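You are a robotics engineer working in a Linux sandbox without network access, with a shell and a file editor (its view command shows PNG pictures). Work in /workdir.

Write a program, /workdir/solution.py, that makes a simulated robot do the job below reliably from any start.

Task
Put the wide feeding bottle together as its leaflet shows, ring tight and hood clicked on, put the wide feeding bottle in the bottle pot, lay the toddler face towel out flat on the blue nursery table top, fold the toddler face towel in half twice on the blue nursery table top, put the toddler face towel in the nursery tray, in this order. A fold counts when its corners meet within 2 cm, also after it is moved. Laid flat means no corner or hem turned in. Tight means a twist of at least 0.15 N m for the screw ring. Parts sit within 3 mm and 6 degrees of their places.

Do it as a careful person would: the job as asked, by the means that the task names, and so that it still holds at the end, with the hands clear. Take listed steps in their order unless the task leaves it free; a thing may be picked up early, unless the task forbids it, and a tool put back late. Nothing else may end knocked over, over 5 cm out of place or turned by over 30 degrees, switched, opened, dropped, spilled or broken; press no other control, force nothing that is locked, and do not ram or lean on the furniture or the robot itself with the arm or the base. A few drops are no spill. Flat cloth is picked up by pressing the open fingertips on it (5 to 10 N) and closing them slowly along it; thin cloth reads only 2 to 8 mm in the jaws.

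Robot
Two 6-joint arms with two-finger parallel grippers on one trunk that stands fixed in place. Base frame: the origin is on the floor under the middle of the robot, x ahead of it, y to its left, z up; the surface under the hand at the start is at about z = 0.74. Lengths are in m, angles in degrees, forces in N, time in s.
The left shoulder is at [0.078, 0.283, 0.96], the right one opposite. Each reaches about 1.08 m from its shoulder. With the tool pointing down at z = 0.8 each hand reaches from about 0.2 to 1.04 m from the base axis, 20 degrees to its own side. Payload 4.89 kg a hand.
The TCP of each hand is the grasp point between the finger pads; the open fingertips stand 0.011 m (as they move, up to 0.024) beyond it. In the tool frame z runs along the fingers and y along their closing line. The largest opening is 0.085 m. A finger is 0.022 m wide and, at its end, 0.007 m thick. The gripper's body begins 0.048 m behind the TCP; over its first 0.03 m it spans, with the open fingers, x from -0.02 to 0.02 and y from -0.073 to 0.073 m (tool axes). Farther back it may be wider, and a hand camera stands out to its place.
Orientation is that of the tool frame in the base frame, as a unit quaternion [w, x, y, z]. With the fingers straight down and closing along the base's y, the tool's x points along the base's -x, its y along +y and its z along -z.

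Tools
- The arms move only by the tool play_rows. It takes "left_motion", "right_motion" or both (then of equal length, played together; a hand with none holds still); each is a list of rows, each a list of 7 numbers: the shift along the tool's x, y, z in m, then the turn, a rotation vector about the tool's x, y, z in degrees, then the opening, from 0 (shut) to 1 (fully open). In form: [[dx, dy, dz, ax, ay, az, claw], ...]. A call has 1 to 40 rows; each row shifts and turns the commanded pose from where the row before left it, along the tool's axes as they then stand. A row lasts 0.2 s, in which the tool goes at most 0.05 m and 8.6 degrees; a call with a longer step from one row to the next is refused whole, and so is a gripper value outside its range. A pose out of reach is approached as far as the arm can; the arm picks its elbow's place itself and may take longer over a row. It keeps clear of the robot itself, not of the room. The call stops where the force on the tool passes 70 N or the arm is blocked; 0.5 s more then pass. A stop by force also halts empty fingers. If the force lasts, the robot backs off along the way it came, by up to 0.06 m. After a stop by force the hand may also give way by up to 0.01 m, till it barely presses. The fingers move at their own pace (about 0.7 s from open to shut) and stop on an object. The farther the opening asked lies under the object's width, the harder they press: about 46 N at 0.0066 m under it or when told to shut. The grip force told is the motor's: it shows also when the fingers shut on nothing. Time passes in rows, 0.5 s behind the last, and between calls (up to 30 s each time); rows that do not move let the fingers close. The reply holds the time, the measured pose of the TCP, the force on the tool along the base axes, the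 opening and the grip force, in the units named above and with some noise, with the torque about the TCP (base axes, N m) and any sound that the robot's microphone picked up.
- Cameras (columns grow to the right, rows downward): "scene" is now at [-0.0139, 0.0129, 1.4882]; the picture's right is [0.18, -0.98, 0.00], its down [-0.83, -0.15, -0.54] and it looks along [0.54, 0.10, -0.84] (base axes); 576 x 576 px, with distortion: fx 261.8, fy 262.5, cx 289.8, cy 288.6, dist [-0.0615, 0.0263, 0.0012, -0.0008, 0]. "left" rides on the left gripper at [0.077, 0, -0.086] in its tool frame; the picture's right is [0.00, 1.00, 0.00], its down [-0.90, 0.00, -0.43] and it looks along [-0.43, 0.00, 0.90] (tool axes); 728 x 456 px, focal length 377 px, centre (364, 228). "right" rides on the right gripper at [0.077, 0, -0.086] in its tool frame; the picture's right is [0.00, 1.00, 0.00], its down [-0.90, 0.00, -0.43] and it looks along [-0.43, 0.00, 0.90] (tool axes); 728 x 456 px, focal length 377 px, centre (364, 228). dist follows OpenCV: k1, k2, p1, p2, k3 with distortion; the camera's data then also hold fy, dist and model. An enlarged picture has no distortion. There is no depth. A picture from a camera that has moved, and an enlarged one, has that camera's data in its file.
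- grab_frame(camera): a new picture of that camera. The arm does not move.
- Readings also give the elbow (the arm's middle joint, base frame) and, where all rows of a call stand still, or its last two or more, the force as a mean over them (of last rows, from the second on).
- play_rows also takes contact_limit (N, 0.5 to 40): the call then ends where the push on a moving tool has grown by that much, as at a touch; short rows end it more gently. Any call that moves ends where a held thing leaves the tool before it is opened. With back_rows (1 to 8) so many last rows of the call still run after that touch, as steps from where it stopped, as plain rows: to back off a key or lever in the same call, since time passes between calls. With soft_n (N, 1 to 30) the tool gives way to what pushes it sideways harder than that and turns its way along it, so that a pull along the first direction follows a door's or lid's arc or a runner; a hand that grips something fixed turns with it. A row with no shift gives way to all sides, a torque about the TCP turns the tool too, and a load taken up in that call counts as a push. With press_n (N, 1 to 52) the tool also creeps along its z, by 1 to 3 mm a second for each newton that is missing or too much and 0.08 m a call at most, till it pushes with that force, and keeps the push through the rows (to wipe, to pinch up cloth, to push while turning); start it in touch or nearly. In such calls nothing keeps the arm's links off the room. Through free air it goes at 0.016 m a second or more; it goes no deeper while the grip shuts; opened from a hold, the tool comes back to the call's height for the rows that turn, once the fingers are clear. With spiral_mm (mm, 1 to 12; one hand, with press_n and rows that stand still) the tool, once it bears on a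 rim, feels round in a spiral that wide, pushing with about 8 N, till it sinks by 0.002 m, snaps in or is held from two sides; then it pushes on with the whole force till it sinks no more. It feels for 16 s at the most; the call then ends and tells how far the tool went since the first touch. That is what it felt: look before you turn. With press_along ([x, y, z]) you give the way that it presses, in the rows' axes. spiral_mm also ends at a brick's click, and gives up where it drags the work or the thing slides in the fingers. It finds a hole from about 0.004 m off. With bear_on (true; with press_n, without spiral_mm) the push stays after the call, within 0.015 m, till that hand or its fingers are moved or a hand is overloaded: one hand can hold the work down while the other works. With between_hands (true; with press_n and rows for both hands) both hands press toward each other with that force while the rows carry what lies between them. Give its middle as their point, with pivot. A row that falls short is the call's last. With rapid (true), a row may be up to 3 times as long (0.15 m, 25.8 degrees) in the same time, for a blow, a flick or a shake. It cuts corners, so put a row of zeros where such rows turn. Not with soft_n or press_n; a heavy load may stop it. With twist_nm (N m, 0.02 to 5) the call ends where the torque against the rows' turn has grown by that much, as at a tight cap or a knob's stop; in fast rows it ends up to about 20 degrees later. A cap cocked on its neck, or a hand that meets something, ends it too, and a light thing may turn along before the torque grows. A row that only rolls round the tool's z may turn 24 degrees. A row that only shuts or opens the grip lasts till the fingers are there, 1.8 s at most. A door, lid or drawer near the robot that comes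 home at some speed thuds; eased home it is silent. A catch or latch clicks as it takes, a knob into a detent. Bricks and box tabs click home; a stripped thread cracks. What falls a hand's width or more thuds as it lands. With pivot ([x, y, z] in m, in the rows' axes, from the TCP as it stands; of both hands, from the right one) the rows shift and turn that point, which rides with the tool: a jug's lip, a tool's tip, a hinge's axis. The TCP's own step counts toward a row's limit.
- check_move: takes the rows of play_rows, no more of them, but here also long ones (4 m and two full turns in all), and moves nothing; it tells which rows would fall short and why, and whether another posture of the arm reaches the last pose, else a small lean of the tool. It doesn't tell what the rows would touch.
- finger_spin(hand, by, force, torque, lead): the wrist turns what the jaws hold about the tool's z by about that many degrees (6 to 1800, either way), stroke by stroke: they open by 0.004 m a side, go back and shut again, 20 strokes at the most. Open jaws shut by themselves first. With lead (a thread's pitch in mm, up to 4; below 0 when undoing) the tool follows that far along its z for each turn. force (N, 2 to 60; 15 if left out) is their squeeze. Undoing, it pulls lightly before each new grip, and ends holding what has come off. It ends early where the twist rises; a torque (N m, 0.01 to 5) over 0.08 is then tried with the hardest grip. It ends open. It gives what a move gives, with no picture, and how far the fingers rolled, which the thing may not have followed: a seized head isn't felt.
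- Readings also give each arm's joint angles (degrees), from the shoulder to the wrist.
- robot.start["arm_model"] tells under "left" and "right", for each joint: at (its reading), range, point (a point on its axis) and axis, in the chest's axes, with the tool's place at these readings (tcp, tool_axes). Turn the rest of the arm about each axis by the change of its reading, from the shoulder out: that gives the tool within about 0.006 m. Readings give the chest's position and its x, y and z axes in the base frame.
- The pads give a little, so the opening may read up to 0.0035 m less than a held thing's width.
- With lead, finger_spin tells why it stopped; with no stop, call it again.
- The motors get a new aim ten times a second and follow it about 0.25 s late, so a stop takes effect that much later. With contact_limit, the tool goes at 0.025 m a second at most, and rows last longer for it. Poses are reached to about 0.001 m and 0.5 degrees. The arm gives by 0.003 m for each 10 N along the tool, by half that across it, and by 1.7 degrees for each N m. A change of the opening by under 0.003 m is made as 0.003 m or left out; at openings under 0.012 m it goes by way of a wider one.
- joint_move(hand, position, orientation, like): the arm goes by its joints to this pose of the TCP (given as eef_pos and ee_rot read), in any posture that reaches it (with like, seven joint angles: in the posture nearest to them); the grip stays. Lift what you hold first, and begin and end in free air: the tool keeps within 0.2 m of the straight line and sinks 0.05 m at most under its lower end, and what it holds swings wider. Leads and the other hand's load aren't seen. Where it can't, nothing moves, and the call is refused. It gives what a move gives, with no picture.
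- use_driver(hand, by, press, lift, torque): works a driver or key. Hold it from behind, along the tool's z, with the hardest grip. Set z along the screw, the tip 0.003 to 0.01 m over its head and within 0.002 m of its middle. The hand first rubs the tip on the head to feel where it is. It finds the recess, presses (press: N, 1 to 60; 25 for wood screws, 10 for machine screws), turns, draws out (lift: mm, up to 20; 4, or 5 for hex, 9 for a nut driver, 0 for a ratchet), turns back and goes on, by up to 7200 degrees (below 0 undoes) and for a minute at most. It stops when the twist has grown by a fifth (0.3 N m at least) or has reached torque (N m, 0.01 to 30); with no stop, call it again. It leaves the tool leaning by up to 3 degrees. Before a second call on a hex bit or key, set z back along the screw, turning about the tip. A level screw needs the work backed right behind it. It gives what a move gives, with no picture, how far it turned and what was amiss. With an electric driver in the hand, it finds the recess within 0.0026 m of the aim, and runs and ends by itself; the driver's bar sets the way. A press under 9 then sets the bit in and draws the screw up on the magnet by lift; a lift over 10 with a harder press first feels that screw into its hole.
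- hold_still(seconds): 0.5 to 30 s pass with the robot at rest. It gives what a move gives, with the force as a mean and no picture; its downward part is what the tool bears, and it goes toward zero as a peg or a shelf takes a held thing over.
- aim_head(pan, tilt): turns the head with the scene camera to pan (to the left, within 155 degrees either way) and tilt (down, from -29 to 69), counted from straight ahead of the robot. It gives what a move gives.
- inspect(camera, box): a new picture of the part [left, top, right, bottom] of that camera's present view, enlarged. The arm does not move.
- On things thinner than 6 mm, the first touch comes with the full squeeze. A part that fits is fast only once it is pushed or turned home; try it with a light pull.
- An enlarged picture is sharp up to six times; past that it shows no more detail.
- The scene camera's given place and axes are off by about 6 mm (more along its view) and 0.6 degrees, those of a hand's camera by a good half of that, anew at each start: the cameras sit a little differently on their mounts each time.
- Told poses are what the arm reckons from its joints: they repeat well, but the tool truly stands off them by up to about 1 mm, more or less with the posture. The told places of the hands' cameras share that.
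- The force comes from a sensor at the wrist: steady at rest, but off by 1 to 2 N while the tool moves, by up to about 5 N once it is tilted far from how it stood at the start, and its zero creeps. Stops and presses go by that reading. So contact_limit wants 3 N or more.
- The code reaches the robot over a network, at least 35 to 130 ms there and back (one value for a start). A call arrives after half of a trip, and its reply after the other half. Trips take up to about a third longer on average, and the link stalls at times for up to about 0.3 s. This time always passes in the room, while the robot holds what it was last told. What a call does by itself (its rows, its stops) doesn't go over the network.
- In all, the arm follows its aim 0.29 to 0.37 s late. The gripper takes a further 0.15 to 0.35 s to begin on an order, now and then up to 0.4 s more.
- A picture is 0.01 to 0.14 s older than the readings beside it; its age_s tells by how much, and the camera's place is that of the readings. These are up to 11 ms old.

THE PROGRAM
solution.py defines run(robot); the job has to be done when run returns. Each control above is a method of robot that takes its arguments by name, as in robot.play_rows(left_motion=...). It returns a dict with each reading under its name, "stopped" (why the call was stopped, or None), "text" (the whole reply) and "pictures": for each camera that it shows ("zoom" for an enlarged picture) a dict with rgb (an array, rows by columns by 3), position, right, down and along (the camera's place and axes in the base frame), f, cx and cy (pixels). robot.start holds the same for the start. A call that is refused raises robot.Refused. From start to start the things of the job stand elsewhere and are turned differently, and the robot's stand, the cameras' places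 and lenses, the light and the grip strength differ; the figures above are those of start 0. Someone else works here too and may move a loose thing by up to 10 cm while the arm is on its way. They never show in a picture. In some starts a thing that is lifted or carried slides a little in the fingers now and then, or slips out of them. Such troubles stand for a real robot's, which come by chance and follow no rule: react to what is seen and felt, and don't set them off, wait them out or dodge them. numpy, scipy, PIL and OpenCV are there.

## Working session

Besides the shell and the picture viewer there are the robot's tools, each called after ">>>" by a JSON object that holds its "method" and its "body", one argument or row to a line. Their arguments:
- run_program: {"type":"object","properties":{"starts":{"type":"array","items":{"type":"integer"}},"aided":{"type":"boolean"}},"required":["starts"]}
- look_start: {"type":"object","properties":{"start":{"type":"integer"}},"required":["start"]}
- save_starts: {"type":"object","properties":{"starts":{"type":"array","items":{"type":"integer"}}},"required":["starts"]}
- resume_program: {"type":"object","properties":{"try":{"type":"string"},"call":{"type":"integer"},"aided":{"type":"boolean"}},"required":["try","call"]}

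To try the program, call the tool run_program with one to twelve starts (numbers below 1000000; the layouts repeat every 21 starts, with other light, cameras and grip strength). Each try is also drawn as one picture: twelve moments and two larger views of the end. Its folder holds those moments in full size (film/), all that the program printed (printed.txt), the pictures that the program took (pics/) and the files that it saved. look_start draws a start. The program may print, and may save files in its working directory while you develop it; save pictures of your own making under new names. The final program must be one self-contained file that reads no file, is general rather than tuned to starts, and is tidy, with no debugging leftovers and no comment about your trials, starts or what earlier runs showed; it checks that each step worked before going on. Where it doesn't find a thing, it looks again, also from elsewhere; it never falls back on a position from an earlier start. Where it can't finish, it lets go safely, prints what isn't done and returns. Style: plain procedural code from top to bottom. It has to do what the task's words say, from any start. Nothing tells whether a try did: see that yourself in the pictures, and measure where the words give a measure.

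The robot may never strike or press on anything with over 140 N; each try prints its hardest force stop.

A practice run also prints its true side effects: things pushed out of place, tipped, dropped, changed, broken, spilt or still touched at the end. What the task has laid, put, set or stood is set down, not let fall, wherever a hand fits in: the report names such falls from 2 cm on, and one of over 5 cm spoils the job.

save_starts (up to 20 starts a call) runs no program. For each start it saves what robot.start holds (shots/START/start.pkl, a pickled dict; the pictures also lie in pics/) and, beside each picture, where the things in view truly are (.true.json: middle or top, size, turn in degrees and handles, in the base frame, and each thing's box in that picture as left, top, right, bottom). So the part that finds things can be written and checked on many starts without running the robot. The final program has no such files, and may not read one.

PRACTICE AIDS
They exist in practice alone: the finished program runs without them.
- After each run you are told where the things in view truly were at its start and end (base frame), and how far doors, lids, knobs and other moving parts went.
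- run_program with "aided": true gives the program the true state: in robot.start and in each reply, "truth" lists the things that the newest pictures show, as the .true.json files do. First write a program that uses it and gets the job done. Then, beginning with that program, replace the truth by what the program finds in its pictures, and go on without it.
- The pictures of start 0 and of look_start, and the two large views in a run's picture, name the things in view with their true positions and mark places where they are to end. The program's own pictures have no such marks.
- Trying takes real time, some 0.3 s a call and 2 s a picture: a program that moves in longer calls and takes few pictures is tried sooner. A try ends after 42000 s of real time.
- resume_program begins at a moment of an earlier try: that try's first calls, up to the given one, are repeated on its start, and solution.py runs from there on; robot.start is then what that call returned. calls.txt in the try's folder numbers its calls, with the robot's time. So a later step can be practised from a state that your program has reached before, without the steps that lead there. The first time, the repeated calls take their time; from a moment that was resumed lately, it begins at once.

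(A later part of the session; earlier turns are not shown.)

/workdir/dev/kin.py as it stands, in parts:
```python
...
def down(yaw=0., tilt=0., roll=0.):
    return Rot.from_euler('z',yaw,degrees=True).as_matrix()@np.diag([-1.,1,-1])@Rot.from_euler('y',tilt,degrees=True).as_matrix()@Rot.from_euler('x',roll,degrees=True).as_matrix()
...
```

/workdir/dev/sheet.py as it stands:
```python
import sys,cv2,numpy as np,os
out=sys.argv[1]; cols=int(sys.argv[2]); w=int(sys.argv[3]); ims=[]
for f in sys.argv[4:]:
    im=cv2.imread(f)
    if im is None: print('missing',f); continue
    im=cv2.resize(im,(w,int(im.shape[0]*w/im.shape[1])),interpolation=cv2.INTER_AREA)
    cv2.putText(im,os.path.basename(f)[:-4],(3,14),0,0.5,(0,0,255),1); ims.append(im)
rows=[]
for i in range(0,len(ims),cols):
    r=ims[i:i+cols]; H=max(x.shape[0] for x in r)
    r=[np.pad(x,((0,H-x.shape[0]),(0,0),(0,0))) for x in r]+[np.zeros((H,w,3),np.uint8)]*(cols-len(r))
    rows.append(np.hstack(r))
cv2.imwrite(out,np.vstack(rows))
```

```bash
cd /workdir; ls runs; for s in 0 6 12 3 8 13 16 2 15; do echo "== $s $(grep -h wall runs/007_start$s/log.txt | tr '\n' ' ') $(grep -E '^\[' runs/007_start$s/log.txt | tail -1 | cut -c1-16)"; done;  grep -h TOWEL runs/007_start{8,13,16,2,15}/log.txt
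```

```text
003_start0
004_start0
005_start0
005_start12
005_start6
006_start0
007_start0
007_start12
007_start13
007_start15
007_start16
007_start2
007_start3
007_start6
007_start8
== 0 wall 18:35:53 wall 18:44:05  [136.0 w491] rol
== 6 wall 18:34:37 wall 18:44:47  [138.5 w608] rol
== 12 wall 18:35:50 wall 18:45:59  [175.1 w607] rol
== 3 wall 18:34:38 wall 18:50:04  [180.4 w924] rol
== 8 wall 18:35:53 wall 18:45:42  [125.2 w585]  le
== 13 wall 18:34:36 wall 18:46:37  [128.2 w717]  le
== 16 wall 18:34:37 wall 18:49:49  [127.2 w908]  le
== 2 wall 18:34:38 wall 18:45:19  [124.1 w638]  le
== 15 wall 18:34:37 wall 18:46:47  [128.9 w726]  le
TOWEL basket [0.529, 0.373, 0.765] [[0.611, 0.405, 0.776], [0.62, 0.332, 0.747], [0.604, 0.361, 0.763], [0.462, 0.472, 0.747]] 0.28 0.793 {}
TOWEL pinch0 [0.529, 0.377, 0.762] [[0.624, 0.465, 0.747], [0.618, 0.338, 0.749], [0.607, 0.358, 0.782], [0.464, 0.471, 0.748]] 0.28 0.797 {}
TOWEL hang0 [0.517, 0.053, 1.017] [[0.604, 0.08, 0.991], [0.575, 0.066, 0.919], [0.59, 0.037, 1.064], [0.458, 0.126, 0.97]] 0.18 1.093 {}
TOWEL laid0 [0.547, 0.016, 0.759] [[0.653, 0.085, 0.743], [0.56, -0.035, 0.743], [0.643, 0.01, 0.771], [0.444, 0.03, 0.787]] 0.28 0.794 {}
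TOWEL pinch1 [0.547, 0.016, 0.759] [[0.653, 0.085, 0.743], [0.56, -0.035, 0.743], [0.643, 0.01, 0.772], [0.445, 0.031, 0.788]] 0.28 0.794 {}
TOWEL hang1 [0.547, 0.016, 0.759] [[0.653, 0.085, 0.743], [0.56, -0.035, 0.743], [0.643, 0.01, 0.772], [0.445, 0.031, 0.788]] 0.28 0.794 {}
TOWEL laid1 [0.547, 0.016, 0.759] [[0.653, 0.085, 0.743], [0.56, -0.035, 0.743], [0.643, 0.01, 0.772], [0.445, 0.031, 0.788]] 0.28 0.794 {}
TOWEL pinch2 [0.563, 0.024, 0.756] [[0.666, 0.096, 0.743], [0.578, -0.027, 0.743], [0.658, 0.024, 0.743], [0.443, 0.045, 0.785]] 0.29 0.79 {}
TOWEL hang2 [0.562, 0.023, 0.758] [[0.666, 0.096, 0.743], [0.578, -0.027, 0.743], [0.657, 0.027, 0.755], [0.443, 0.045, 0.785]] 0.29 0.79 {}
TOWEL laid2 [0.562, 0.023, 0.758] [[0.666, 0.096, 0.743], [0.578, -0.027, 0.743], [0.657, 0.027, 0.755], [0.443, 0.045, 0.785]] 0.29 0.79 {}
TOWEL end [0.562, 0.023, 0.758] [[0.666, 0.096, 0.743], [0.578, -0.027, 0.743], [0.657, 0.027, 0.755], [0.443, 0.045, 0.785]] 0.29 0.79 {}
TOWEL basket [0.48, 0.478, 0.769] [[0.56, 0.504, 0.776], [0.57, 0.432, 0.748], [0.554, 0.455, 0.77], [0.408, 0.574, 0.747]] 0.25 0.819 {}
TOWEL pinch0 [0.479, 0.484, 0.762] [[0.57, 0.554, 0.775], [0.568, 0.439, 0.754], [0.55, 0.462, 0.788], [0.407, 0.577, 0.747]] 0.25 0.805 {}
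TOWEL hang0 [0.458, 0.152, 1.019] [[0.47, 0.229, 0.973], [0.506, 0.157, 0.895], [0.518, 0.108, 1.073], [0.409, 0.204, 0.949]] 0.19 1.081 {}
TOWEL laid0 [0.44, 0.171, 0.758] [[0.44, 0.294, 0.743], [0.562, 0.078, 0.753], [0.512, 0.176, 0.767], [0.388, 0.172, 0.743]] 0.36 0.8 {}
TOWEL pinch1 [0.442, 0.168, 0.758] [[0.458, 0.293, 0.743], [0.567, 0.074, 0.743], [0.512, 0.177, 0.761], [0.388, 0.172, 0.743]] 0.34 0.798 {}
TOWEL hang1 [0.442, 0.169, 0.758] [[0.451, 0.298, 0.743], [0.576, 0.079, 0.75], [0.513, 0.175, 0.763], [0.388, 0.172, 0.743]] 0.38 0.799 {}
TOWEL laid1 [0.442, 0.169, 0.758] [[0.451, 0.298, 0.743], [0.576, 0.079, 0.75], [0.513, 0.175, 0.763], [0.388, 0.172, 0.743]] 0.38 0.799 {}
TOWEL pinch2 [0.446, 0.165, 0.757] [[0.469, 0.295, 0.743], [0.571, 0.072, 0.747], [0.515, 0.174, 0.761], [0.389, 0.172, 0.744]] 0.36 0.797 {}
TOWEL hang2 [0.452, 0.131, 0.955] [[0.508, 0.134, 0.924], [0.503, 0.121, 1.161], [0.518, 0.044, 0.865], [0.383, 0.106, 0.762]] 0.16 1.161 {}
TOWEL laid2 [0.41, 0.195, 0.75] [[0.477, 0.247, 0.743], [0.361, 0.398, 0.757], [0.569, 0.154, 0.743], [0.374, -0.01, 0.752]] 0.55 0.769 {}
TOWEL end [0.41, 0.195, 0.75] [[0.477, 0.247, 0.743], [0.361, 0.398, 0.757], [0.569, 0.154, 0.743], [0.374, -0.01, 0.752]] 0.55 0.769 {}
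TOWEL basket [0.529, 0.322, 0.765] [[0.611, 0.354, 0.776], [0.62, 0.283, 0.748], [0.603, 0.306, 0.759], [0.466, 0.42, 0.747]] 0.28 0.792 {}
TOWEL pinch0 [0.529, 0.329, 0.763] [[0.617, 0.412, 0.784], [0.615, 0.288, 0.755], [0.609, 0.313, 0.765], [0.467, 0.425, 0.747]] 0.27 0.797 {}
TOWEL hang0 [0.515, 0.009, 1.008] [[0.527, 0.057, 0.98], [0.61, -0.011, 0.9], [0.593, -0.011, 1.054], [0.49, 0.068, 0.954]] 0.17 1.091 {}
TOWEL laid0 [0.56, -0.026, 0.756] [[0.55, 0.049, 0.743], [0.603, -0.153, 0.743], [0.655, -0.036, 0.765], [0.476, 0.02, 0.743]] 0.31 0.794 {}
TOWEL pinch1 [0.558, -0.026, 0.754] [[0.542, 0.038, 0.742], [0.603, -0.153, 0.743], [0.65, -0.03, 0.768], [0.48, 0.02, 0.742]] 0.3 0.781 {}
TOWEL hang1 [0.51, 0.127, 1.087] [[0.487, 0.136, 0.959], [0.519, 0.095, 0.937], [0.557, 0.147, 1.056], [0.465, 0.078, 1.072]] 0.17 1.181 {}
TOWEL laid1 [0.587, -0.019, 0.759] [[0.452, -0.03, 0.75], [0.569, -0.139, 0.743], [0.593, -0.026, 0.743], [0.533, -0.053, 0.761]] 0.28 0.802 {}
TOWEL pinch2 [0.587, -0.021, 0.759] [[0.457, -0.04, 0.741], [0.569, -0.139, 0.743], [0.593, -0.026, 0.743], [0.532, -0.056, 0.765]] 0.27 0.803 {}
TOWEL hang2 [0.509, 0.131, 0.969] [[0.455, 0.141, 1.151], [0.494, 0.123, 0.906], [0.502, 0.209, 0.775], [0.54, 0.024, 0.913]] 0.13 1.169 {}
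TOWEL laid2 [0.622, 0.015, 0.749] [[0.695, 0.18, 0.743], [0.563, -0.036, 0.754], [0.457, -0.081, 0.743], [0.678, -0.111, 0.744]] 0.49 0.771 {}
TOWEL end [0.622, 0.015, 0.749] [[0.695, 0.18, 0.743], [0.563, -0.036, 0.754], [0.457, -0.081, 0.743], [0.678, -0.111, 0.744]] 0.49 0.771 {}
TOWEL basket [0.579, 0.373, 0.765] [[0.657, 0.414, 0.788], [0.653, 0.334, 0.76], [0.655, 0.362, 0.758], [0.515, 0.474, 0.748]] 0.28 0.795 {}
TOWEL pinch0 [0.58, 0.378, 0.76] [[0.662, 0.442, 0.791], [0.654, 0.336, 0.757], [0.658, 0.362, 0.768], [0.506, 0.476, 0.747]] 0.27 0.791 {}
TOWEL hang0 [0.566, 0.054, 1.027] [[0.629, 0.141, 0.986], [0.636, 0.03, 0.98], [0.643, 0.032, 1.064], [0.514, 0.121, 0.953]] 0.18 1.085 {}
TOWEL laid0 [0.581, 0.005, 0.759] [[0.577, 0.092, 0.743], [0.672, -0.064, 0.744], [0.672, 0.001, 0.771], [0.443, 0.039, 0.745]] 0.29 0.79 {}
TOWEL pinch1 [0.58, 0.005, 0.759] [[0.577, 0.092, 0.743], [0.672, -0.064, 0.744], [0.671, 0.002, 0.771], [0.442, 0.04, 0.743]] 0.27 0.79 {}
TOWEL hang1 [0.58, 0.005, 0.759] [[0.577, 0.092, 0.743], [0.672, -0.064, 0.744], [0.671, 0.002, 0.771], [0.441, 0.036, 0.744]] 0.29 0.79 {}
TOWEL laid1 [0.58, 0.005, 0.759] [[0.577, 0.092, 0.743], [0.672, -0.064, 0.744], [0.671, 0.002, 0.771], [0.441, 0.036, 0.744]] 0.29 0.79 {}
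TOWEL pinch2 [0.579, 0.005, 0.758] [[0.577, 0.092, 0.743], [0.672, -0.064, 0.744], [0.671, 0.003, 0.772], [0.44, 0.036, 0.744]] 0.27 0.789 {}
TOWEL hang2 [0.58, 0.005, 0.759] [[0.577, 0.092, 0.743], [0.672, -0.064, 0.744], [0.671, 0.002, 0.771], [0.44, 0.035, 0.744]] 0.29 0.79 {}
TOWEL laid2 [0.58, 0.005, 0.759] [[0.577, 0.092, 0.743], [0.672, -0.064, 0.744], [0.671, 0.002, 0.771], [0.44, 0.035, 0.744]] 0.29 0.79 {}
TOWEL end [0.58, 0.005, 0.759] [[0.577, 0.092, 0.743], [0.672, -0.064, 0.744], [0.671, 0.002, 0.771], [0.44, 0.035, 0.744]] 0.29 0.79 {}
TOWEL basket [0.58, 0.422, 0.765] [[0.661, 0.452, 0.775], [0.67, 0.382, 0.749], [0.652, 0.403, 0.756], [0.5, 0.51, 0.766]] 0.27 0.791 {}
TOWEL pinch0 [0.583, 0.428, 0.763] [[0.678, 0.512, 0.747], [0.666, 0.385, 0.753], [0.658, 0.405, 0.771], [0.5, 0.51, 0.765]] 0.27 0.8 {}
TOWEL hang0 [0.564, 0.101, 1.012] [[0.591, 0.156, 0.965], [0.631, 0.061, 0.891], [0.642, 0.088, 1.055], [0.514, 0.169, 0.976]] 0.18 1.089 {}
TOWEL laid0 [0.542, 0.116, 0.755] [[0.567, 0.103, 0.744], [0.685, 0.039, 0.752], [0.613, 0.128, 0.755], [0.467, 0.201, 0.745]] 0.38 0.796 {}
TOWEL pinch1 [0.544, 0.115, 0.756] [[0.567, 0.102, 0.744], [0.689, 0.036, 0.743], [0.615, 0.127, 0.756], [0.467, 0.201, 0.745]] 0.34 0.795 {}
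TOWEL hang1 [0.543, 0.115, 0.755] [[0.567, 0.102, 0.744], [0.688, 0.034, 0.749], [0.615, 0.126, 0.755], [0.467, 0.201, 0.745]] 0.38 0.794 {}
TOWEL laid1 [0.543, 0.115, 0.755] [[0.567, 0.102, 0.744], [0.688, 0.034, 0.749], [0.615, 0.126, 0.755], [0.467, 0.201, 0.745]] 0.38 0.794 {}
TOWEL pinch2 [0.546, 0.113, 0.756] [[0.568, 0.101, 0.744], [0.692, 0.037, 0.747], [0.618, 0.122, 0.758], [0.466, 0.201, 0.745]] 0.35 0.794 {}
TOWEL hang2 [0.456, 0.142, 0.958] [[0.486, 0.182, 0.929], [0.505, 0.137, 1.158], [0.569, 0.176, 0.871], [0.408, 0.091, 0.76]] 0.16 1.161 {}
TOWEL laid2 [0.502, 0.144, 0.75] [[0.611, 0.191, 0.747], [0.46, 0.35, 0.753], [0.647, 0.084, 0.744], [0.491, -0.027, 0.744]] 0.54 0.77 {}
TOWEL end [0.502, 0.144, 0.75] [[0.611, 0.191, 0.747], [0.46, 0.35, 0.753], [0.647, 0.084, 0.744], [0.491, -0.027, 0.744]] 0.54 0.77 {}
```

```bash
cd /workdir
for s in 0 6; do echo "=== $s"; grep -v -E '^TRUE (.*_over|sleeve_down|sleeve_on)' runs/007_start$s/log.txt | sed -E 's/ T=\[[^]]*, ([-0-9.]+)\]/ Tz=\1/; s/right p=/R/; s/left p=/L/; s/ w[0-9]+\]/]/; s/\[\]//; s/stopped in row ([0-9]+) \((right|left) hand\): the force on the tool changed by as much as was asked/touch\1/' | cut -c1-210 | sed -n '5,34p'; done
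```

```text
=== 0
[5.1]  R[0.5926, -0.0266, 0.8897] yaw=70.2 F=[-0.4, 0.8, 0.5] Tz=0.0 op=0.0852 gf=0.0   
[7.4]  R[0.593, -0.0265, 0.8899] yaw=-69.9 F=[0.0, 0.3, 0.8] Tz=-0.01 op=0.0852 gf=0.0   
[11.0]  R[0.6572, 0.0969, 0.8399] yaw=0.1 F=[0.2, 0.3, 1.5] Tz=0.01 op=0.0804 gf=0.0   
[12.7]  R[0.6565, 0.0971, 0.7799] yaw=0.0 F=[0.1, 0.5, 0.3] Tz=0.01 op=0.0804 gf=0.1   
[14.5] grip R[0.6563, 0.097, 0.78] yaw=0.0 F=[0.3, 0.0, 1.5] Tz=0.02 op=0.0508 gf=1.8 [0.27, 0.54, 0.95]  
[16.9]  R[0.5919, -0.0274, 0.8994] yaw=-0.0 F=[0.5, 0.8, 0.8] Tz=-0.02 op=0.0504 gf=0.0   
[18.7]  R[0.5922, -0.0264, 0.8679] yaw=0.0 F=[0.4, 0.5, 0.9] Tz=0.01 op=0.05 gf=0.1   
[20.3] grip R[0.5921, -0.0265, 0.8678] yaw=0.0 F=[0.1, 0.8, 1.0] Tz=0.01 op=0.054 gf=0.1 [0.28, 0.59, 0.82]  
TRUE sleeve_relaxed [('bottle', [0.592, -0.029, 0.792], 0, 84.0)]
[23.1]  R[0.5925, -0.0268, 0.8358] yaw=0.0 F=[1.0, 0.2, -0.2] Tz=0.0 op=0.0544 gf=0.1  STOP ['touch9']
[24.9] grip R[0.5923, -0.0269, 0.8361] yaw=0.0 F=[-0.2, -0.1, 0.0] Tz=-0.01 op=0.07 gf=0.1 [0.17, -0.12, -0.05]  
[26.1]  R[0.5925, -0.0269, 0.8997] yaw=0.0 F=[-0.2, 0.2, -0.2] Tz=-0.01 op=0.0704 gf=0.0   
[29.2]  R[0.54, 0.2627, 0.8328] yaw=0.0 F=[0.6, 1.1, 0.9] Tz=0.0 op=0.06 gf=0.1   
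[31.0]  R[0.5398, 0.2629, 0.7718] yaw=0.0 F=[0.6, 0.3, -0.3] Tz=0.01 op=0.0604 gf=0.1   
[33.3] grip R[0.5398, 0.2628, 0.772] yaw=0.0 F=[0.6, 0.1, 0.0] Tz=0.01 op=0.0356 gf=26.2 [0.82, 0.22, 0.13]  
[36.4]  R[0.5922, -0.0289, 0.895] yaw=-0.0 F=[0.5, 0.4, 0.5] Tz=-0.01 op=0.0356 gf=26.0   
[40.0]  R[0.5922, -0.0282, 0.8668] yaw=0.0 F=[0.3, 0.4, 1.8] Tz=0.01 op=0.0356 gf=26.2  STOP ['touch13']
[41.4] grip R[0.5922, -0.0282, 0.8668] yaw=0.0 F=[0.3, 0.4, 1.3] Tz=0.01 op=0.0552 gf=0.2 [0.55, 0.31, 1.22]  
[42.4]  R[0.592, -0.0286, 0.8998] yaw=0.0 F=[0.4, 0.1, -0.5] Tz=-0.01 op=0.0552 gf=0.0   
TRUE vent_on [('bottle', [0.594, -0.028, 0.792], 0, 83.0), ('r vent', [0.594, -0.028, 0.843], 0, -76.0)]
[45.3]  R[0.4741, 0.1987, 0.8279] yaw=0.0 F=[0.9, 0.9, 0.7] Tz=0.0 op=0.0604 gf=0.2   
[47.1]  R[0.4742, 0.1983, 0.7671] yaw=0.0 F=[0.8, 0.3, 0.9] Tz=0.0 op=0.0604 gf=0.1   
[49.4] grip R[0.4742, 0.1983, 0.7673] yaw=0.0 F=[1.1, 0.3, 1.1] Tz=0.0 op=0.0216 gf=5.4 [0.93, 0.18, 1.25]  
[52.5]  R[0.5941, -0.0287, 0.9] yaw=0.1 F=[0.6, 0.5, 0.3] Tz=0.0 op=0.0216 gf=4.4   
[55.5]  R[0.5933, -0.0285, 0.88] yaw=0.0 F=[0.7, 0.0, -0.1] Tz=0.01 op=0.0252 gf=18.4  STOP ['touch10']
[57.1] grip R[0.5933, -0.0285, 0.8801] yaw=0.0 F=[0.6, 0.1, 0.4] Tz=0.0 op=0.0556 gf=0.0 [0.44, 0.24, 0.34]  
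[58.1]  R[0.5945, -0.0279, 0.9207] yaw=-0.0 F=[0.0, 0.1, -1.0] Tz=0.0 op=0.0556 gf=0.0   
TRUE teat_on [('bottle', [0.594, -0.028, 0.792], 0, 83.0), ('r vent', [0.594, -0.028, 0.843], 0, -76.0), ('r teat', [0.594, -0.028, 0.87], 0, 112.0)]
[59.9]  R[0.5943, -0.028, 0.8518] yaw=0.0 F=[-0.2, 0.0, 0.7] Tz=0.0 op=0.0556 gf=0.1   
[61.7] grip R[0.5943, -0.028, 0.8517] yaw=-0.0 F=[0.5, 0.2, 0.9] Tz=0.0 op=0.0356 gf=17.4 [0.08, 0.05, 0.8]  
=== 6
[6.2]  R[0.609, 0.0695, 0.8905] yaw=69.9 F=[-0.5, -0.6, 0.6] Tz=0.0 op=0.0852 gf=0.1   
[8.3]  R[0.6092, 0.0696, 0.8904] yaw=-70.0 F=[-0.3, 0.0, 0.2] Tz=0.0 op=0.0852 gf=0.0   
[11.6]  R[0.4348, 0.1536, 0.8398] yaw=-0.0 F=[-0.3, 0.2, 0.0] Tz=0.0 op=0.0804 gf=0.0   
[13.1]  R[0.435, 0.1535, 0.7799] yaw=-0.0 F=[-0.3, -0.4, -0.3] Tz=0.01 op=0.0804 gf=0.1   
[14.5] grip R[0.4349, 0.1535, 0.7803] yaw=-0.0 F=[-0.9, -0.4, 1.4] Tz=0.0 op=0.0508 gf=1.5 [-0.56, -0.31, 0.49]  
[17.0]  R[0.6093, 0.0691, 0.9003] yaw=-0.0 F=[-1.3, 0.2, 0.1] Tz=0.01 op=0.0504 gf=0.0   ['heard: thud']
[18.5]  R[0.6092, 0.0691, 0.8683] yaw=-0.0 F=[-0.6, -0.3, 0.3] Tz=0.0 op=0.0504 gf=0.1   
[19.5] grip R[0.6092, 0.0691, 0.8678] yaw=-0.0 F=[-0.3, -0.3, 0.3] Tz=-0.01 op=0.0552 gf=0.0 [-0.13, -0.28, 0.24]  
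TRUE sleeve_relaxed [('bottle', [0.609, 0.069, 0.792], 0, 103.0)]
[22.8]  R[0.6089, 0.0693, 0.8082] yaw=-0.0 F=[-0.7, -0.3, 0.3] Tz=0.0 op=0.0552 gf=0.1   
[24.5] grip R[0.6089, 0.0692, 0.8083] yaw=-0.0 F=[-0.6, -0.3, 0.6] Tz=0.01 op=0.0704 gf=0.0 [-0.57, -0.16, 0.39]  
[25.6]  R[0.609, 0.0691, 0.8997] yaw=-0.0 F=[-0.6, 0.2, -0.8] Tz=0.0 op=0.07 gf=0.0   
[28.9]  R[0.571, 0.186, 0.8318] yaw=-71.6 F=[-0.6, -0.3, 0.3] Tz=0.02 op=0.0604 gf=0.1   
[30.4]  R[0.5708, 0.1855, 0.7722] yaw=-71.6 F=[-0.5, -0.2, 0.8] Tz=0.01 op=0.0604 gf=0.0   
[32.4] grip R[0.5708, 0.1854, 0.7722] yaw=-71.6 F=[-0.3, -0.4, 0.4] Tz=0.0 op=0.0352 gf=22.7 [-0.34, -0.35, 0.56]  
[35.7]  R[0.6083, 0.0694, 0.8953] yaw=-0.0 F=[-0.9, 0.3, -0.5] Tz=0.0 op=0.0352 gf=22.1   
[39.0]  R[0.6088, 0.0696, 0.8673] yaw=-0.1 F=[-0.7, -0.2, 1.4] Tz=0.0 op=0.0352 gf=22.2  STOP ['touch13']
[40.2] grip R[0.6088, 0.0696, 0.8673] yaw=-0.1 F=[-0.3, -0.4, 0.2] Tz=0.01 op=0.0552 gf=0.1 [-0.37, -0.25, 0.4]  
[41.1]  R[0.609, 0.0682, 0.9003] yaw=-0.1 F=[0.2, 0.8, -0.7] Tz=-0.01 op=0.0552 gf=0.2   
TRUE vent_on [('bottle', [0.609, 0.069, 0.792], 0, 104.0), ('r vent', [0.609, 0.069, 0.843], 0, 80.0)]
[43.5]  R[0.5124, -0.0626, 0.8268] yaw=-0.1 F=[-0.5, -0.4, -0.2] Tz=0.0 op=0.06 gf=0.1   
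[45.1]  R[0.5126, -0.0622, 0.7667] yaw=-0.1 F=[-0.5, -0.3, 0.6] Tz=0.0 op=0.06 gf=0.0   
[47.2] grip R[0.5128, -0.0621, 0.7673] yaw=-0.1 F=[-1.1, -0.5, 2.8] Tz=0.0 op=0.0204 gf=14.4 [-0.75, -0.37, 1.3]  
[48.2]  R[0.5125, -0.0623, 0.8015] yaw=-0.1 F=[-0.2, -0.3, -0.5] Tz=-0.01 op=0.0224 gf=4.8  STOP ['stopped in row 1 (right hand): the held thing left the tool; the commanded pose is now the measured one']
[51.8]  R[0.5362, -0.0301, 0.8198] yaw=-0.1 F=[-0.2, -0.5, -0.5] Tz=-0.01 op=0.0212 gf=0.2  STOP ['stopped in row 16 (right hand): the held thing left the tool; the commanded pose is now the measured one']
[53.2] grip R[0.5361, -0.0298, 0.8199] yaw=-0.1 F=[-0.2, -0.1, -0.7] Tz=0.0 op=0.0552 gf=0.0 [-0.27, -0.24, -0.63]  
[54.7]  R[0.609, 0.069, 0.9203] yaw=-0.1 F=[-0.3, -1.3, -0.3] Tz=-0.01 op=0.0552 gf=0.0   
TRUE teat_on [('bottle', [0.609, 0.069, 0.792], 0, 104.0), ('r vent', [0.609, 0.069, 0.843], 0, 80.0)]
[56.2]  R[0.6089, 0.0689, 0.8522] yaw=-0.1 F=[-0.4, -0.4, -0.1] Tz=0.01 op=0.0552 gf=0.0   
[57.4] grip R[0.6087, 0.0688, 0.8521] yaw=-0.1 F=[-0.2, -0.5, 0.2] Tz=0.0 op=0.0348 gf=18.8 [-0.13, -0.26, 0.11]  
```

```bash
cd /workdir/runs; python3 ../dev/sheet.py ../pics/a.png 4 420 007_start13/{basket,pinch0,laid0,laid2}.png 007_start16/{basket,laid0,pinch2,laid2}.png 007_start13/{hang0,hang2}.png 007_start16/{hang1,hang2}.png 007_start15/{pinch1,pinch2,laid0,laid2}.png
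```

```text
(no output)
```

View /workdir/pics/a.png

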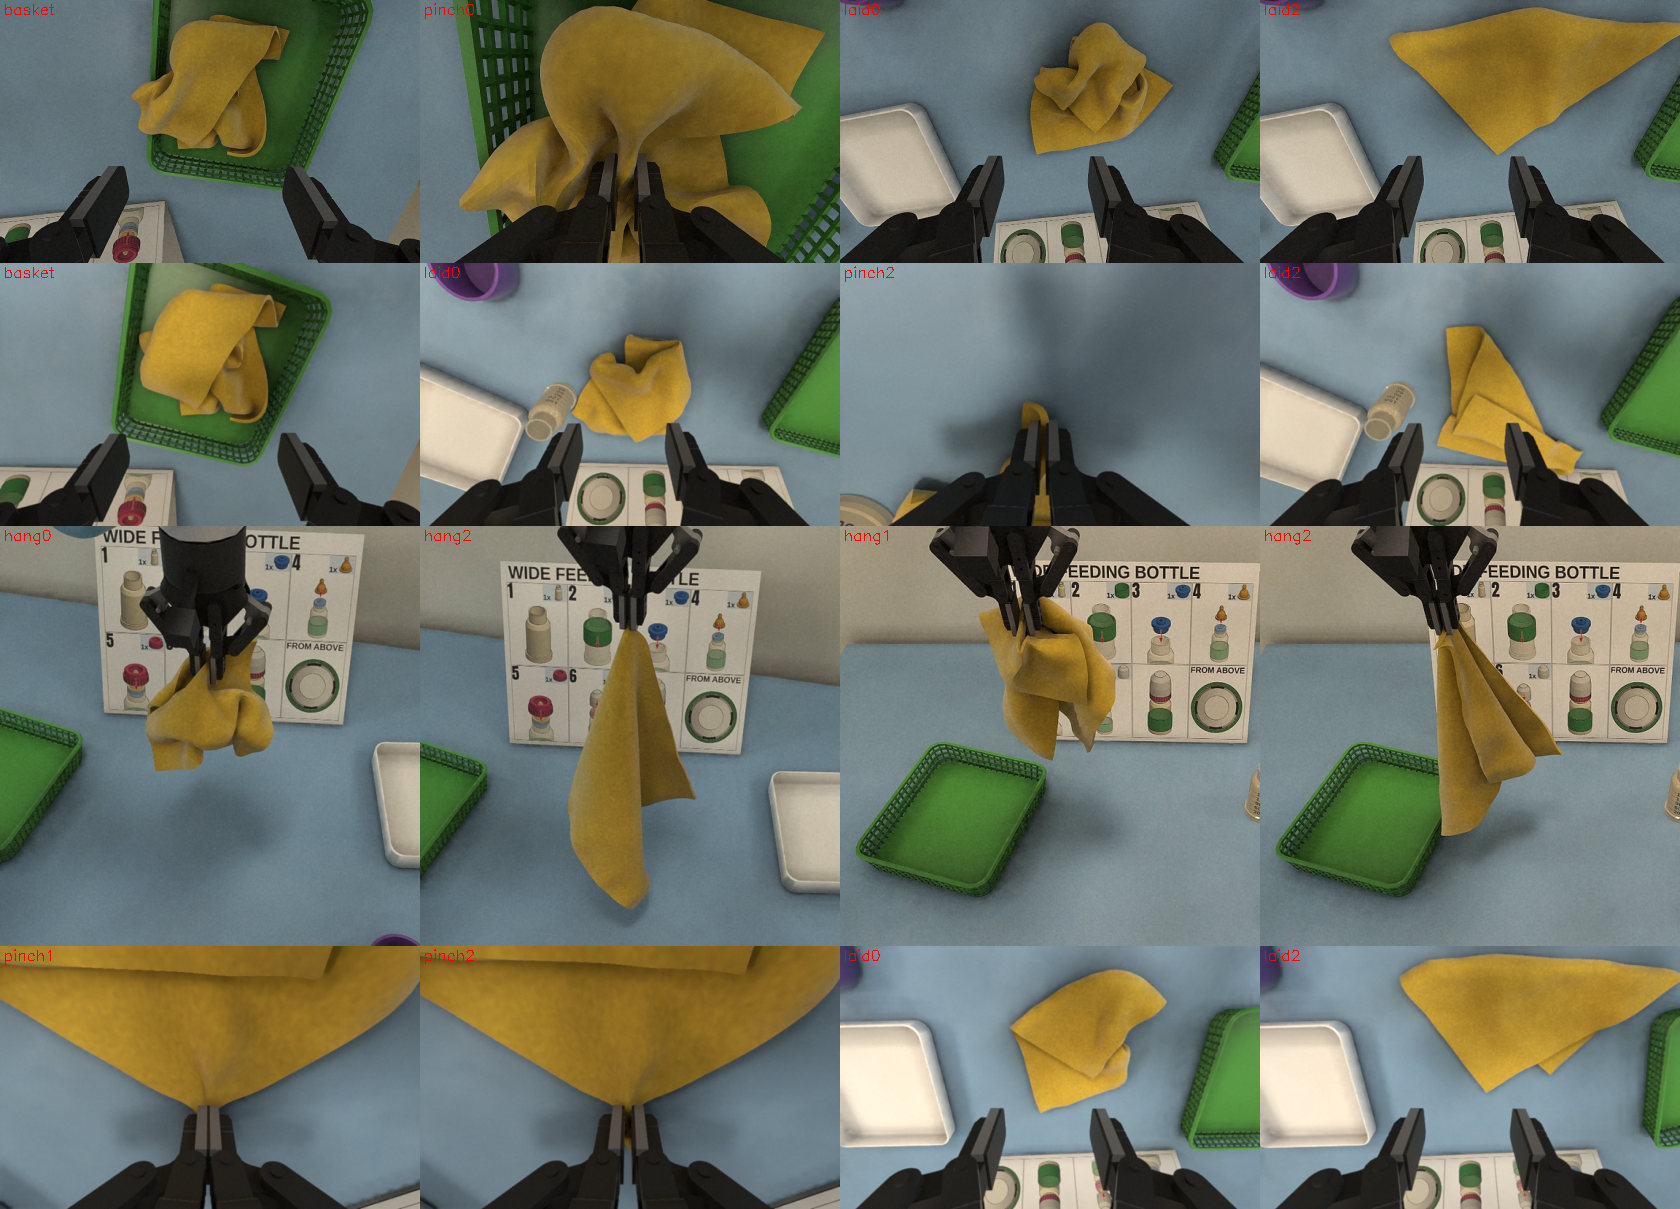

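```bash
cd /workdir; cat > dev/lg.sh <<'E'
#!/bin/bash
sed -E 's/ T=\[[^]]*, ([-0-9.]+)\]/ Tz=\1/; s/right p=/R/; s/left p=/L/; s/ w[0-9]+\]/]/; s/\[\]//; s/stopped in row ([0-9]+) \((right|left) hand\): the force on the tool changed by as much as was asked/touch\1/; s/ \[[-0-9., ]+\] +$//; s/, /,/g' "$@" | cut -c1-${W:-200}
E
chmod +x dev/lg.sh; for s in 0 12 3 6; do echo "=== $s"; dev/lg.sh runs/007_start$s/log.txt | grep -E -A1 "TRUE (centred|ring_down|ring_turned|lifted)" | grep -v '^--'; done;  echo; W=420 dev/lg.sh runs/007_start3/log.txt | sed -n '/TRUE lifted/,$p' | grep -v ' L\[' ; dev/lg.sh runs/007_start6/log.txt | sed -n '/TRUE lifted/,$p' | grep -v ' L\[' | tail -32 | cut -c1-170
```

```text
=== 0
TRUE centred [('bottle',[0.594,-0.027,0.792],0,83.0),('r vent',[0.594,-0.027,0.843],0,-76.0),('r teat',[0.594,-0.027,0.87],0,111.0)]
[73.2]  R[0.5191,0.1102,0.8209] yaw=0.2 F=[0.4,0.8,0.8] Tz=-0.01 op=0.07 gf=0.0   
TRUE ring_down [('bottle',[0.594,-0.027,0.792],0,83.0),('r vent',[0.594,-0.026,0.843],0,-77.0),('r teat',[0.594,-0.026,0.869],0,111.0),('w ring',[0.593,-0.026,0.864],0,-15.0)]
[88.8] roll 270 {'press_n': 10} R[0.5943,-0.0274,0.8725] yaw=-119.7 F=[-0.4,-0.1,9.4] Tz=0.05 op=0.0488 gf=45.7   
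TRUE ring_turned [('bottle',[0.594,-0.027,0.793],0,73.0),('r vent',[0.594,-0.027,0.844],1,18.0),('r teat',[0.593,-0.026,0.87],2,-155.0),('w ring',[0.593,-0.028,0.863],2,75.0)]
[90.3]  R[0.5944,-0.0281,0.8962] yaw=-119.9 F=[0.2,0.5,0.0] Tz=-0.01 op=0.0488 gf=46.1   
TRUE lifted [('bottle',[0.594,-0.028,0.792],0,73.0),('r vent',[0.594,-0.027,0.843],0,18.0),('r teat',[0.593,-0.027,0.87],0,-156.0),('w ring',[0.593,-0.029,0.886],2,75.0)]
[95.6]  L[0.5305,0.0167,0.9912] yaw=-75.1 F=[-1.0,1.1,2.6] Tz=0.03 op=0.0852 gf=0.1   
=== 12
TRUE centred [('bottle',[0.637,0.081,0.792],0,146.0),('r vent',[0.637,0.081,0.843],0,-93.0)]
[69.3]  R[0.5978,-0.0639,0.8211] yaw=0.1 F=[-0.2,0.2,0.1] Tz=0.01 op=0.07 gf=0.1   
TRUE ring_down [('bottle',[0.637,0.081,0.792],0,146.0),('r vent',[0.637,0.081,0.843],0,-93.0),('w ring',[0.638,0.08,0.861],1,64.0)]
[83.9] roll 270 {'press_n': 10} R[0.6383,0.0818,0.8626] yaw=-120.1 F=[0.2,-0.6,9.4] Tz=0.07 op=0.0504 gf=39.3   
TRUE ring_turned [('bottle',[0.638,0.08,0.792],0,-50.0),('r vent',[0.638,0.081,0.843],0,20.0),('w ring',[0.64,0.084,0.853],21,157.0)]
[85.2]  R[0.6361,0.0812,0.8948] yaw=-120.2 F=[0.7,0.3,0.3] Tz=-0.01 op=0.0504 gf=39.3   
TRUE lifted [('bottle',[0.638,0.08,0.792],0,-51.0),('r vent',[0.637,0.079,0.843],0,19.0),('w ring',[0.637,0.083,0.885],21,157.0)]
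[90.2]  L[0.5315,0.0166,0.9917] yaw=-74.8 F=[-2.7,1.3,-1.0] Tz=0.27 op=0.0851 gf=0.1   
=== 3
TRUE centred [('bottle',[0.56,-0.041,0.792],0,-26.0),('r vent',[0.56,-0.042,0.843],0,40.0),('r teat',[0.561,-0.041,0.87],0,15.0)]
[75.6]  R[0.6339,0.0532,0.8214] yaw=-127.8 F=[-0.1,0.1,-0.5] Tz=0.02 op=0.07 gf=0.1   
TRUE ring_down [('bottle',[0.56,-0.042,0.792],0,-26.0),('r vent',[0.56,-0.042,0.843],0,40.0),('r teat',[0.561,-0.041,0.869],0,15.0),('w ring',[0.561,-0.041,0.864],0,-88.0)]
[92.7] roll 270 {'press_n': 10} R[0.5621,-0.0412,0.8602] yaw=-120.3 F=[0.0,-2.0,12.5] Tz=0.03 op=0.0504 gf=33.5   
TRUE ring_turned [('bottle',[0.562,-0.041,0.793],0,-30.0),('r vent',[0.562,-0.041,0.844],0,-118.0),('r teat',[0.562,-0.041,0.87],0,-155.0),('w ring',[0.562,-0.041,0.851],0,2.0)]
[94.0]  R[0.5595,-0.0411,0.8945] yaw=-119.9 F=[-0.6,0.2,-0.4] Tz=-0.02 op=0.0504 gf=34.1   
TRUE lifted [('bottle',[0.559,-0.041,0.827],0,-29.0),('r vent',[0.559,-0.041,0.878],0,-118.0),('r teat',[0.559,-0.041,0.904],0,-155.0),('w ring',[0.559,-0.041,0.885],0,2.0)]
[99.1]  L[0.5318,0.0157,0.9924] yaw=-74.9 F=[0.7,1.9,-1.6] Tz=-0.16 op=0.0852 gf=0.1   
=== 6
TRUE centred [('bottle',[0.609,0.069,0.792],0,104.0),('r vent',[0.609,0.069,0.843],0,80.0)]
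[67.3]  R[0.3538,0.0501,0.8212] yaw=-0.1 F=[-0.5,-0.5,0.5] Tz=0.01 op=0.0704 gf=0.1   
TRUE ring_down [('bottle',[0.609,0.069,0.792],0,104.0),('r vent',[0.609,0.069,0.843],0,80.0),('w ring',[0.609,0.068,0.861],0,135.0)]
[82.2] roll 270 {'press_n': 10} R[0.6098,0.0688,0.8554] yaw=-120.5 F=[-0.6,-1.6,8.5] Tz=0.06 op=0.0488 gf=33.9   
TRUE ring_turned [('bottle',[0.61,0.069,0.792],0,69.0),('r vent',[0.61,0.068,0.844],0,39.0),('w ring',[0.61,0.069,0.849],0,-136.0)]
[83.7]  R[0.6079,0.0689,0.8955] yaw=-120.3 F=[-0.8,-0.3,-1.1] Tz=-0.02 op=0.0488 gf=34.0   
TRUE lifted [('bottle',[0.608,0.069,0.832],0,70.0),('r vent',[0.608,0.068,0.883],0,40.0),('w ring',[0.608,0.069,0.889],0,-135.0)]
[88.6]  L[0.5315,0.0171,0.9919] yaw=-75.0 F=[-3.1,1.1,1.1] Tz=0.32 op=0.0852 gf=0.0   

TRUE lifted [('bottle',[0.559,-0.041,0.827],0,-29.0),('r vent',[0.559,-0.041,0.878],0,-118.0),('r teat',[0.559,-0.041,0.904],0,-155.0),('w ring',[0.559,-0.041,0.885],0,2.0)]
[99.1]  R[0.5505,-0.05,1.0421] yaw=-99.7 F=[0.9,0.5,-1.6] Tz=0.01 op=0.0504 gf=34.2   
[103.1]  R[0.5498,-0.0497,1.0418] yaw=-99.6 F=[-2.3,0.1,-0.8] Tz=0.02 op=0.0504 gf=33.3
[165.3] spin R[0.5481,-0.0504,1.0379] yaw=-52.5 F=[0.5,1.0,-0.4] Tz=-0.01 op=0.0752 gf=0.1 [0.75,1.37,-0.31] STOP ['fingers rolled: 707.0','strokes: 6','stopped: the twist at the wrist rose to the torque asked for']
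TRUE spun [('bottle',[0.549,-0.05,0.974],0,-11.0),('r teat',[0.549,-0.05,1.051],0,-136.0),('w ring',[0.549,-0.05,1.026],0,22.0)]
[167.5] grip R[0.5484,-0.0502,1.0381] yaw=-52.4 F=[1.2,1.0,-0.2] Tz=-0.03 op=0.0488 gf=32.8
[168.4] roll 2 {} R[0.5483,-0.0502,1.0381] yaw=-53.5 F=[0.1,0.9,-0.1] Tz=0.41 op=0.0488 gf=33.6   
[169.3] roll 2 {} R[0.5484,-0.0502,1.0381] yaw=-55.0 F=[0.7,-0.7,0.4] Tz=0.91 op=0.0488 gf=33.3   
[170.2] roll 2 {} R[0.5484,-0.05,1.0382] yaw=-57.1 F=[0.3,0.8,0.2] Tz=0.92 op=0.0488 gf=33.5   
[171.1] roll 2 {} R[0.5483,-0.0494,1.0383] yaw=-59.2 F=[0.4,1.0,0.1] Tz=0.88 op=0.0488 gf=33.6   
[172.0] roll 2 {} R[0.5484,-0.0503,1.0384] yaw=-60.9 F=[0.7,0.5,0.4] Tz=0.82 op=0.0488 gf=33.7   
[172.9] roll 2 {} R[0.5484,-0.0498,1.0384] yaw=-63.3 F=[0.2,0.8,-0.5] Tz=0.75 op=0.0488 gf=33.9   
TRUE more [('bottle',[0.548,-0.049,0.974],1,-20.0),('r teat',[0.549,-0.05,1.051],1,-146.0),('w ring',[0.549,-0.05,1.026],1,12.0)]
[174.1] roll -3 {} R[0.5485,-0.0502,1.0384] yaw=-61.8 F=[1.8,1.4,0.5] Tz=-0.02 op=0.0488 gf=33.3   
[175.0] roll -3 {} R[0.5488,-0.0498,1.0384] yaw=-60.0 F=[1.5,1.6,0.2] Tz=-0.75 op=0.0488 gf=33.7   
[175.9] roll -3 {} R[0.5487,-0.0499,1.0381] yaw=-57.0 F=[2.0,2.5,1.5] Tz=-0.92 op=0.0492 gf=33.2   
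[176.8] roll -3 {} R[0.5484,-0.0494,1.0385] yaw=-54.3 F=[0.9,3.4,-0.3] Tz=-0.83 op=0.0492 gf=33.6   
[177.7] roll -3 {} R[0.5483,-0.0496,1.0384] yaw=-50.9 F=[2.8,2.1,0.8] Tz=-0.72 op=0.0492 gf=33.4   
[178.6] roll -3 {} R[0.5482,-0.0495,1.0383] yaw=-47.5 F=[2.5,3.1,0.0] Tz=-0.67 op=0.0492 gf=33.4   
[179.5] roll -3 {} R[0.5484,-0.0491,1.038] yaw=-44.6 F=[1.3,2.4,-0.1] Tz=-0.45 op=0.0492 gf=33.8   
[180.4] roll -3 {} R[0.5485,-0.0499,1.0383] yaw=-41.2 F=[1.2,2.6,-0.1] Tz=-0.48 op=0.0492 gf=33.7   
TRUE back [('bottle',[0.548,-0.049,0.974],1,-1.0),('r teat',[0.549,-0.05,1.051],1,-126.0),('w ring',[0.548,-0.05,1.026],1,33.0)]
wall 18:50:04
[103.5] roll 240 {'twist_nm': 0.12} R[0.5508,-0.0506,1.036] yaw=-119.7 F=[-3.0,-1.6,0.3] Tz=0.02 op=0.0504 gf=38.5   
TRUE stroke0 [('bottle',[0.55,-0.051,0.974],0,90.0),('r vent',[0.551,-0.051,1.025],0,59.0),('r teat',[0.532,-0.036,0.76],0,-168.0),('w ring',[0.55,-0.051,1.029],0,5.0)]
[105.0] grip R[0.5518,-0.0505,1.036] yaw=-119.7 F=[-0.4,-0.2,0.1] Tz=0.0 op=0.062 gf=0.1
[107.8] roll -239.74302686868884 {} R[0.5516,-0.0505,1.0359] yaw=120.3 F=[-0.6,0.0,-0.1] Tz=0.0 op=0.062 gf=0.1   
[109.8] grip R[0.5512,-0.051,1.0362] yaw=120.2 F=[-3.7,-1.2,0.2] Tz=-0.01 op=0.0504 gf=38.4
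[114.5] roll 240 {'twist_nm': 0.12} R[0.5508,-0.0509,1.0341] yaw=-120.0 F=[-3.2,-1.6,0.8] Tz=0.01 op=0.0504 gf=38.3   
TRUE stroke1 [('bottle',[0.55,-0.051,0.974],0,90.0),('r vent',[0.551,-0.051,1.025],0,59.0),('r teat',[0.532,-0.036,0.76],0,-168.0),('w ring',[0.551,-0.051,1.027],0,125.0)
[115.9] grip R[0.5516,-0.0505,1.0342] yaw=-120.0 F=[-0.9,-0.6,-0.3] Tz=0.0 op=0.062 gf=0.0
[118.8] roll -239.99864010169634 {} R[0.5514,-0.0507,1.0337] yaw=120.3 F=[-0.7,-0.5,0.0] Tz=-0.01 op=0.062 gf=0.0   
[120.6] grip R[0.551,-0.0513,1.034] yaw=120.3 F=[-2.2,-1.7,0.0] Tz=0.0 op=0.0504 gf=38.3
[122.2] roll 240 {'twist_nm': 0.12} R[0.5507,-0.051,1.0337] yaw=76.8 F=[-0.9,-0.3,-0.1] Tz=-0.17 op=0.0504 gf=38.9  STOP ['stopped in row 6 (right hand): the torque grew 
TRUE stroke2 [('bottle',[0.55,-0.051,0.974],1,90.0),('r vent',[0.551,-0.051,1.025],1,60.0),('r teat',[0.532,-0.036,0.76],0,-168.0),('w ring',[0.551,-0.051,1.026],1,82.0)]
[123.7] grip R[0.5508,-0.0509,1.0337] yaw=77.2 F=[-0.6,-0.6,0.1] Tz=-0.01 op=0.062 gf=0.1
[124.5] roll 16.764022553369955 {} R[0.5508,-0.0509,1.0336] yaw=60.0 F=[-0.4,-0.1,-0.2] Tz=0.0 op=0.062 gf=0.1   
[126.3] grip R[0.5507,-0.0509,1.0338] yaw=60.5 F=[-0.3,-0.5,0.2] Tz=0.0 op=0.05 gf=39.1
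[127.2] roll 3 {} R[0.5506,-0.0509,1.0338] yaw=57.5 F=[-0.6,-0.5,-0.2] Tz=0.19 op=0.05 gf=38.7   
[128.0] roll 3 {} R[0.5506,-0.0509,1.0337] yaw=54.7 F=[-0.3,0.0,0.2] Tz=0.2 op=0.05 gf=38.6   
[128.8] roll 3 {} R[0.5506,-0.0509,1.0337] yaw=51.8 F=[0.2,-0.4,-0.2] Tz=0.23 op=0.05 gf=38.5   
[129.7] roll 3 {} R[0.5509,-0.0508,1.0337] yaw=50.4 F=[-1.8,-1.1,0.2] Tz=1.06 op=0.05 gf=38.2   
[130.5] roll 3 {} R[0.5505,-0.0508,1.0334] yaw=47.2 F=[-0.7,-0.2,-0.3] Tz=1.03 op=0.0504 gf=38.6   
[131.4] roll 3 {} R[0.5504,-0.0508,1.0329] yaw=44.0 F=[-0.5,-0.4,0.3] Tz=0.89 op=0.0504 gf=38.2   
TRUE more [('bottle',[0.55,-0.051,0.974],0,88.0),('r vent',[0.55,-0.051,1.025],0,58.0),('r teat',[0.532,-0.036,0.76],0,-168.0),('w ring',[0.55,-0.051,1.027],0,72.0)]
[132.4] roll -3 {} R[0.5507,-0.0507,1.0332] yaw=45.4 F=[0.7,0.9,-0.7] Tz=0.09 op=0.0504 gf=39.1   
[133.3] roll -3 {} R[0.5506,-0.0507,1.0333] yaw=48.0 F=[-1.8,1.2,-0.9] Tz=-0.19 op=0.0504 gf=38.4   
[134.1] roll -3 {} R[0.5509,-0.0507,1.0331] yaw=51.2 F=[-1.3,0.0,-0.5] Tz=-0.14 op=0.0504 gf=38.5   
[135.0] roll -3 {} R[0.5507,-0.0508,1.0332] yaw=54.1 F=[-0.1,-0.4,0.0] Tz=-0.1 op=0.0504 gf=38.9   
[136.0] roll -3 {} R[0.5504,-0.0508,1.0334] yaw=57.4 F=[-2.6,1.0,-1.4] Tz=-0.17 op=0.0504 gf=38.7   
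[136.8] roll -3 {} R[0.5504,-0.0509,1.0334] yaw=60.0 F=[-2.1,0.1,-0.8] Tz=-0.1 op=0.0504 gf=38.6   
[137.7] roll -3 {} R[0.5507,-0.051,1.0331] yaw=63.2 F=[-0.7,-1.2,1.2] Tz=-0.04 op=0.0504 gf=38.3   
[138.5] roll -3 {} R[0.5506,-0.051,1.0332] yaw=66.4 F=[-2.0,-0.8,-0.3] Tz=-0.08 op=0.0504 gf=38.8   
TRUE back [('bottle',[0.55,-0.05,0.974],0,90.0),('r vent',[0.551,-0.051,1.025],0,60.0),('r teat',[0.532,-0.036,0.76],0,-168.0),('w ring',[0.551,-0.051,1.027],0,93.0)]
wall 18:44:47
```

```bash
cd /workdir/runs; python3 ../dev/sheet.py ../pics/a.png 4 420 007_start6/{sleeve_held,teat_held,ring_over,holder_view}.png 007_start0/{sleeve_held,teat_held,teat_over,ring_down}.png 007_start3/{two_hands_zoom,two_hands}.png 007_start12/{ring_down,ring_turned}.png
```

```text
(no output)
```

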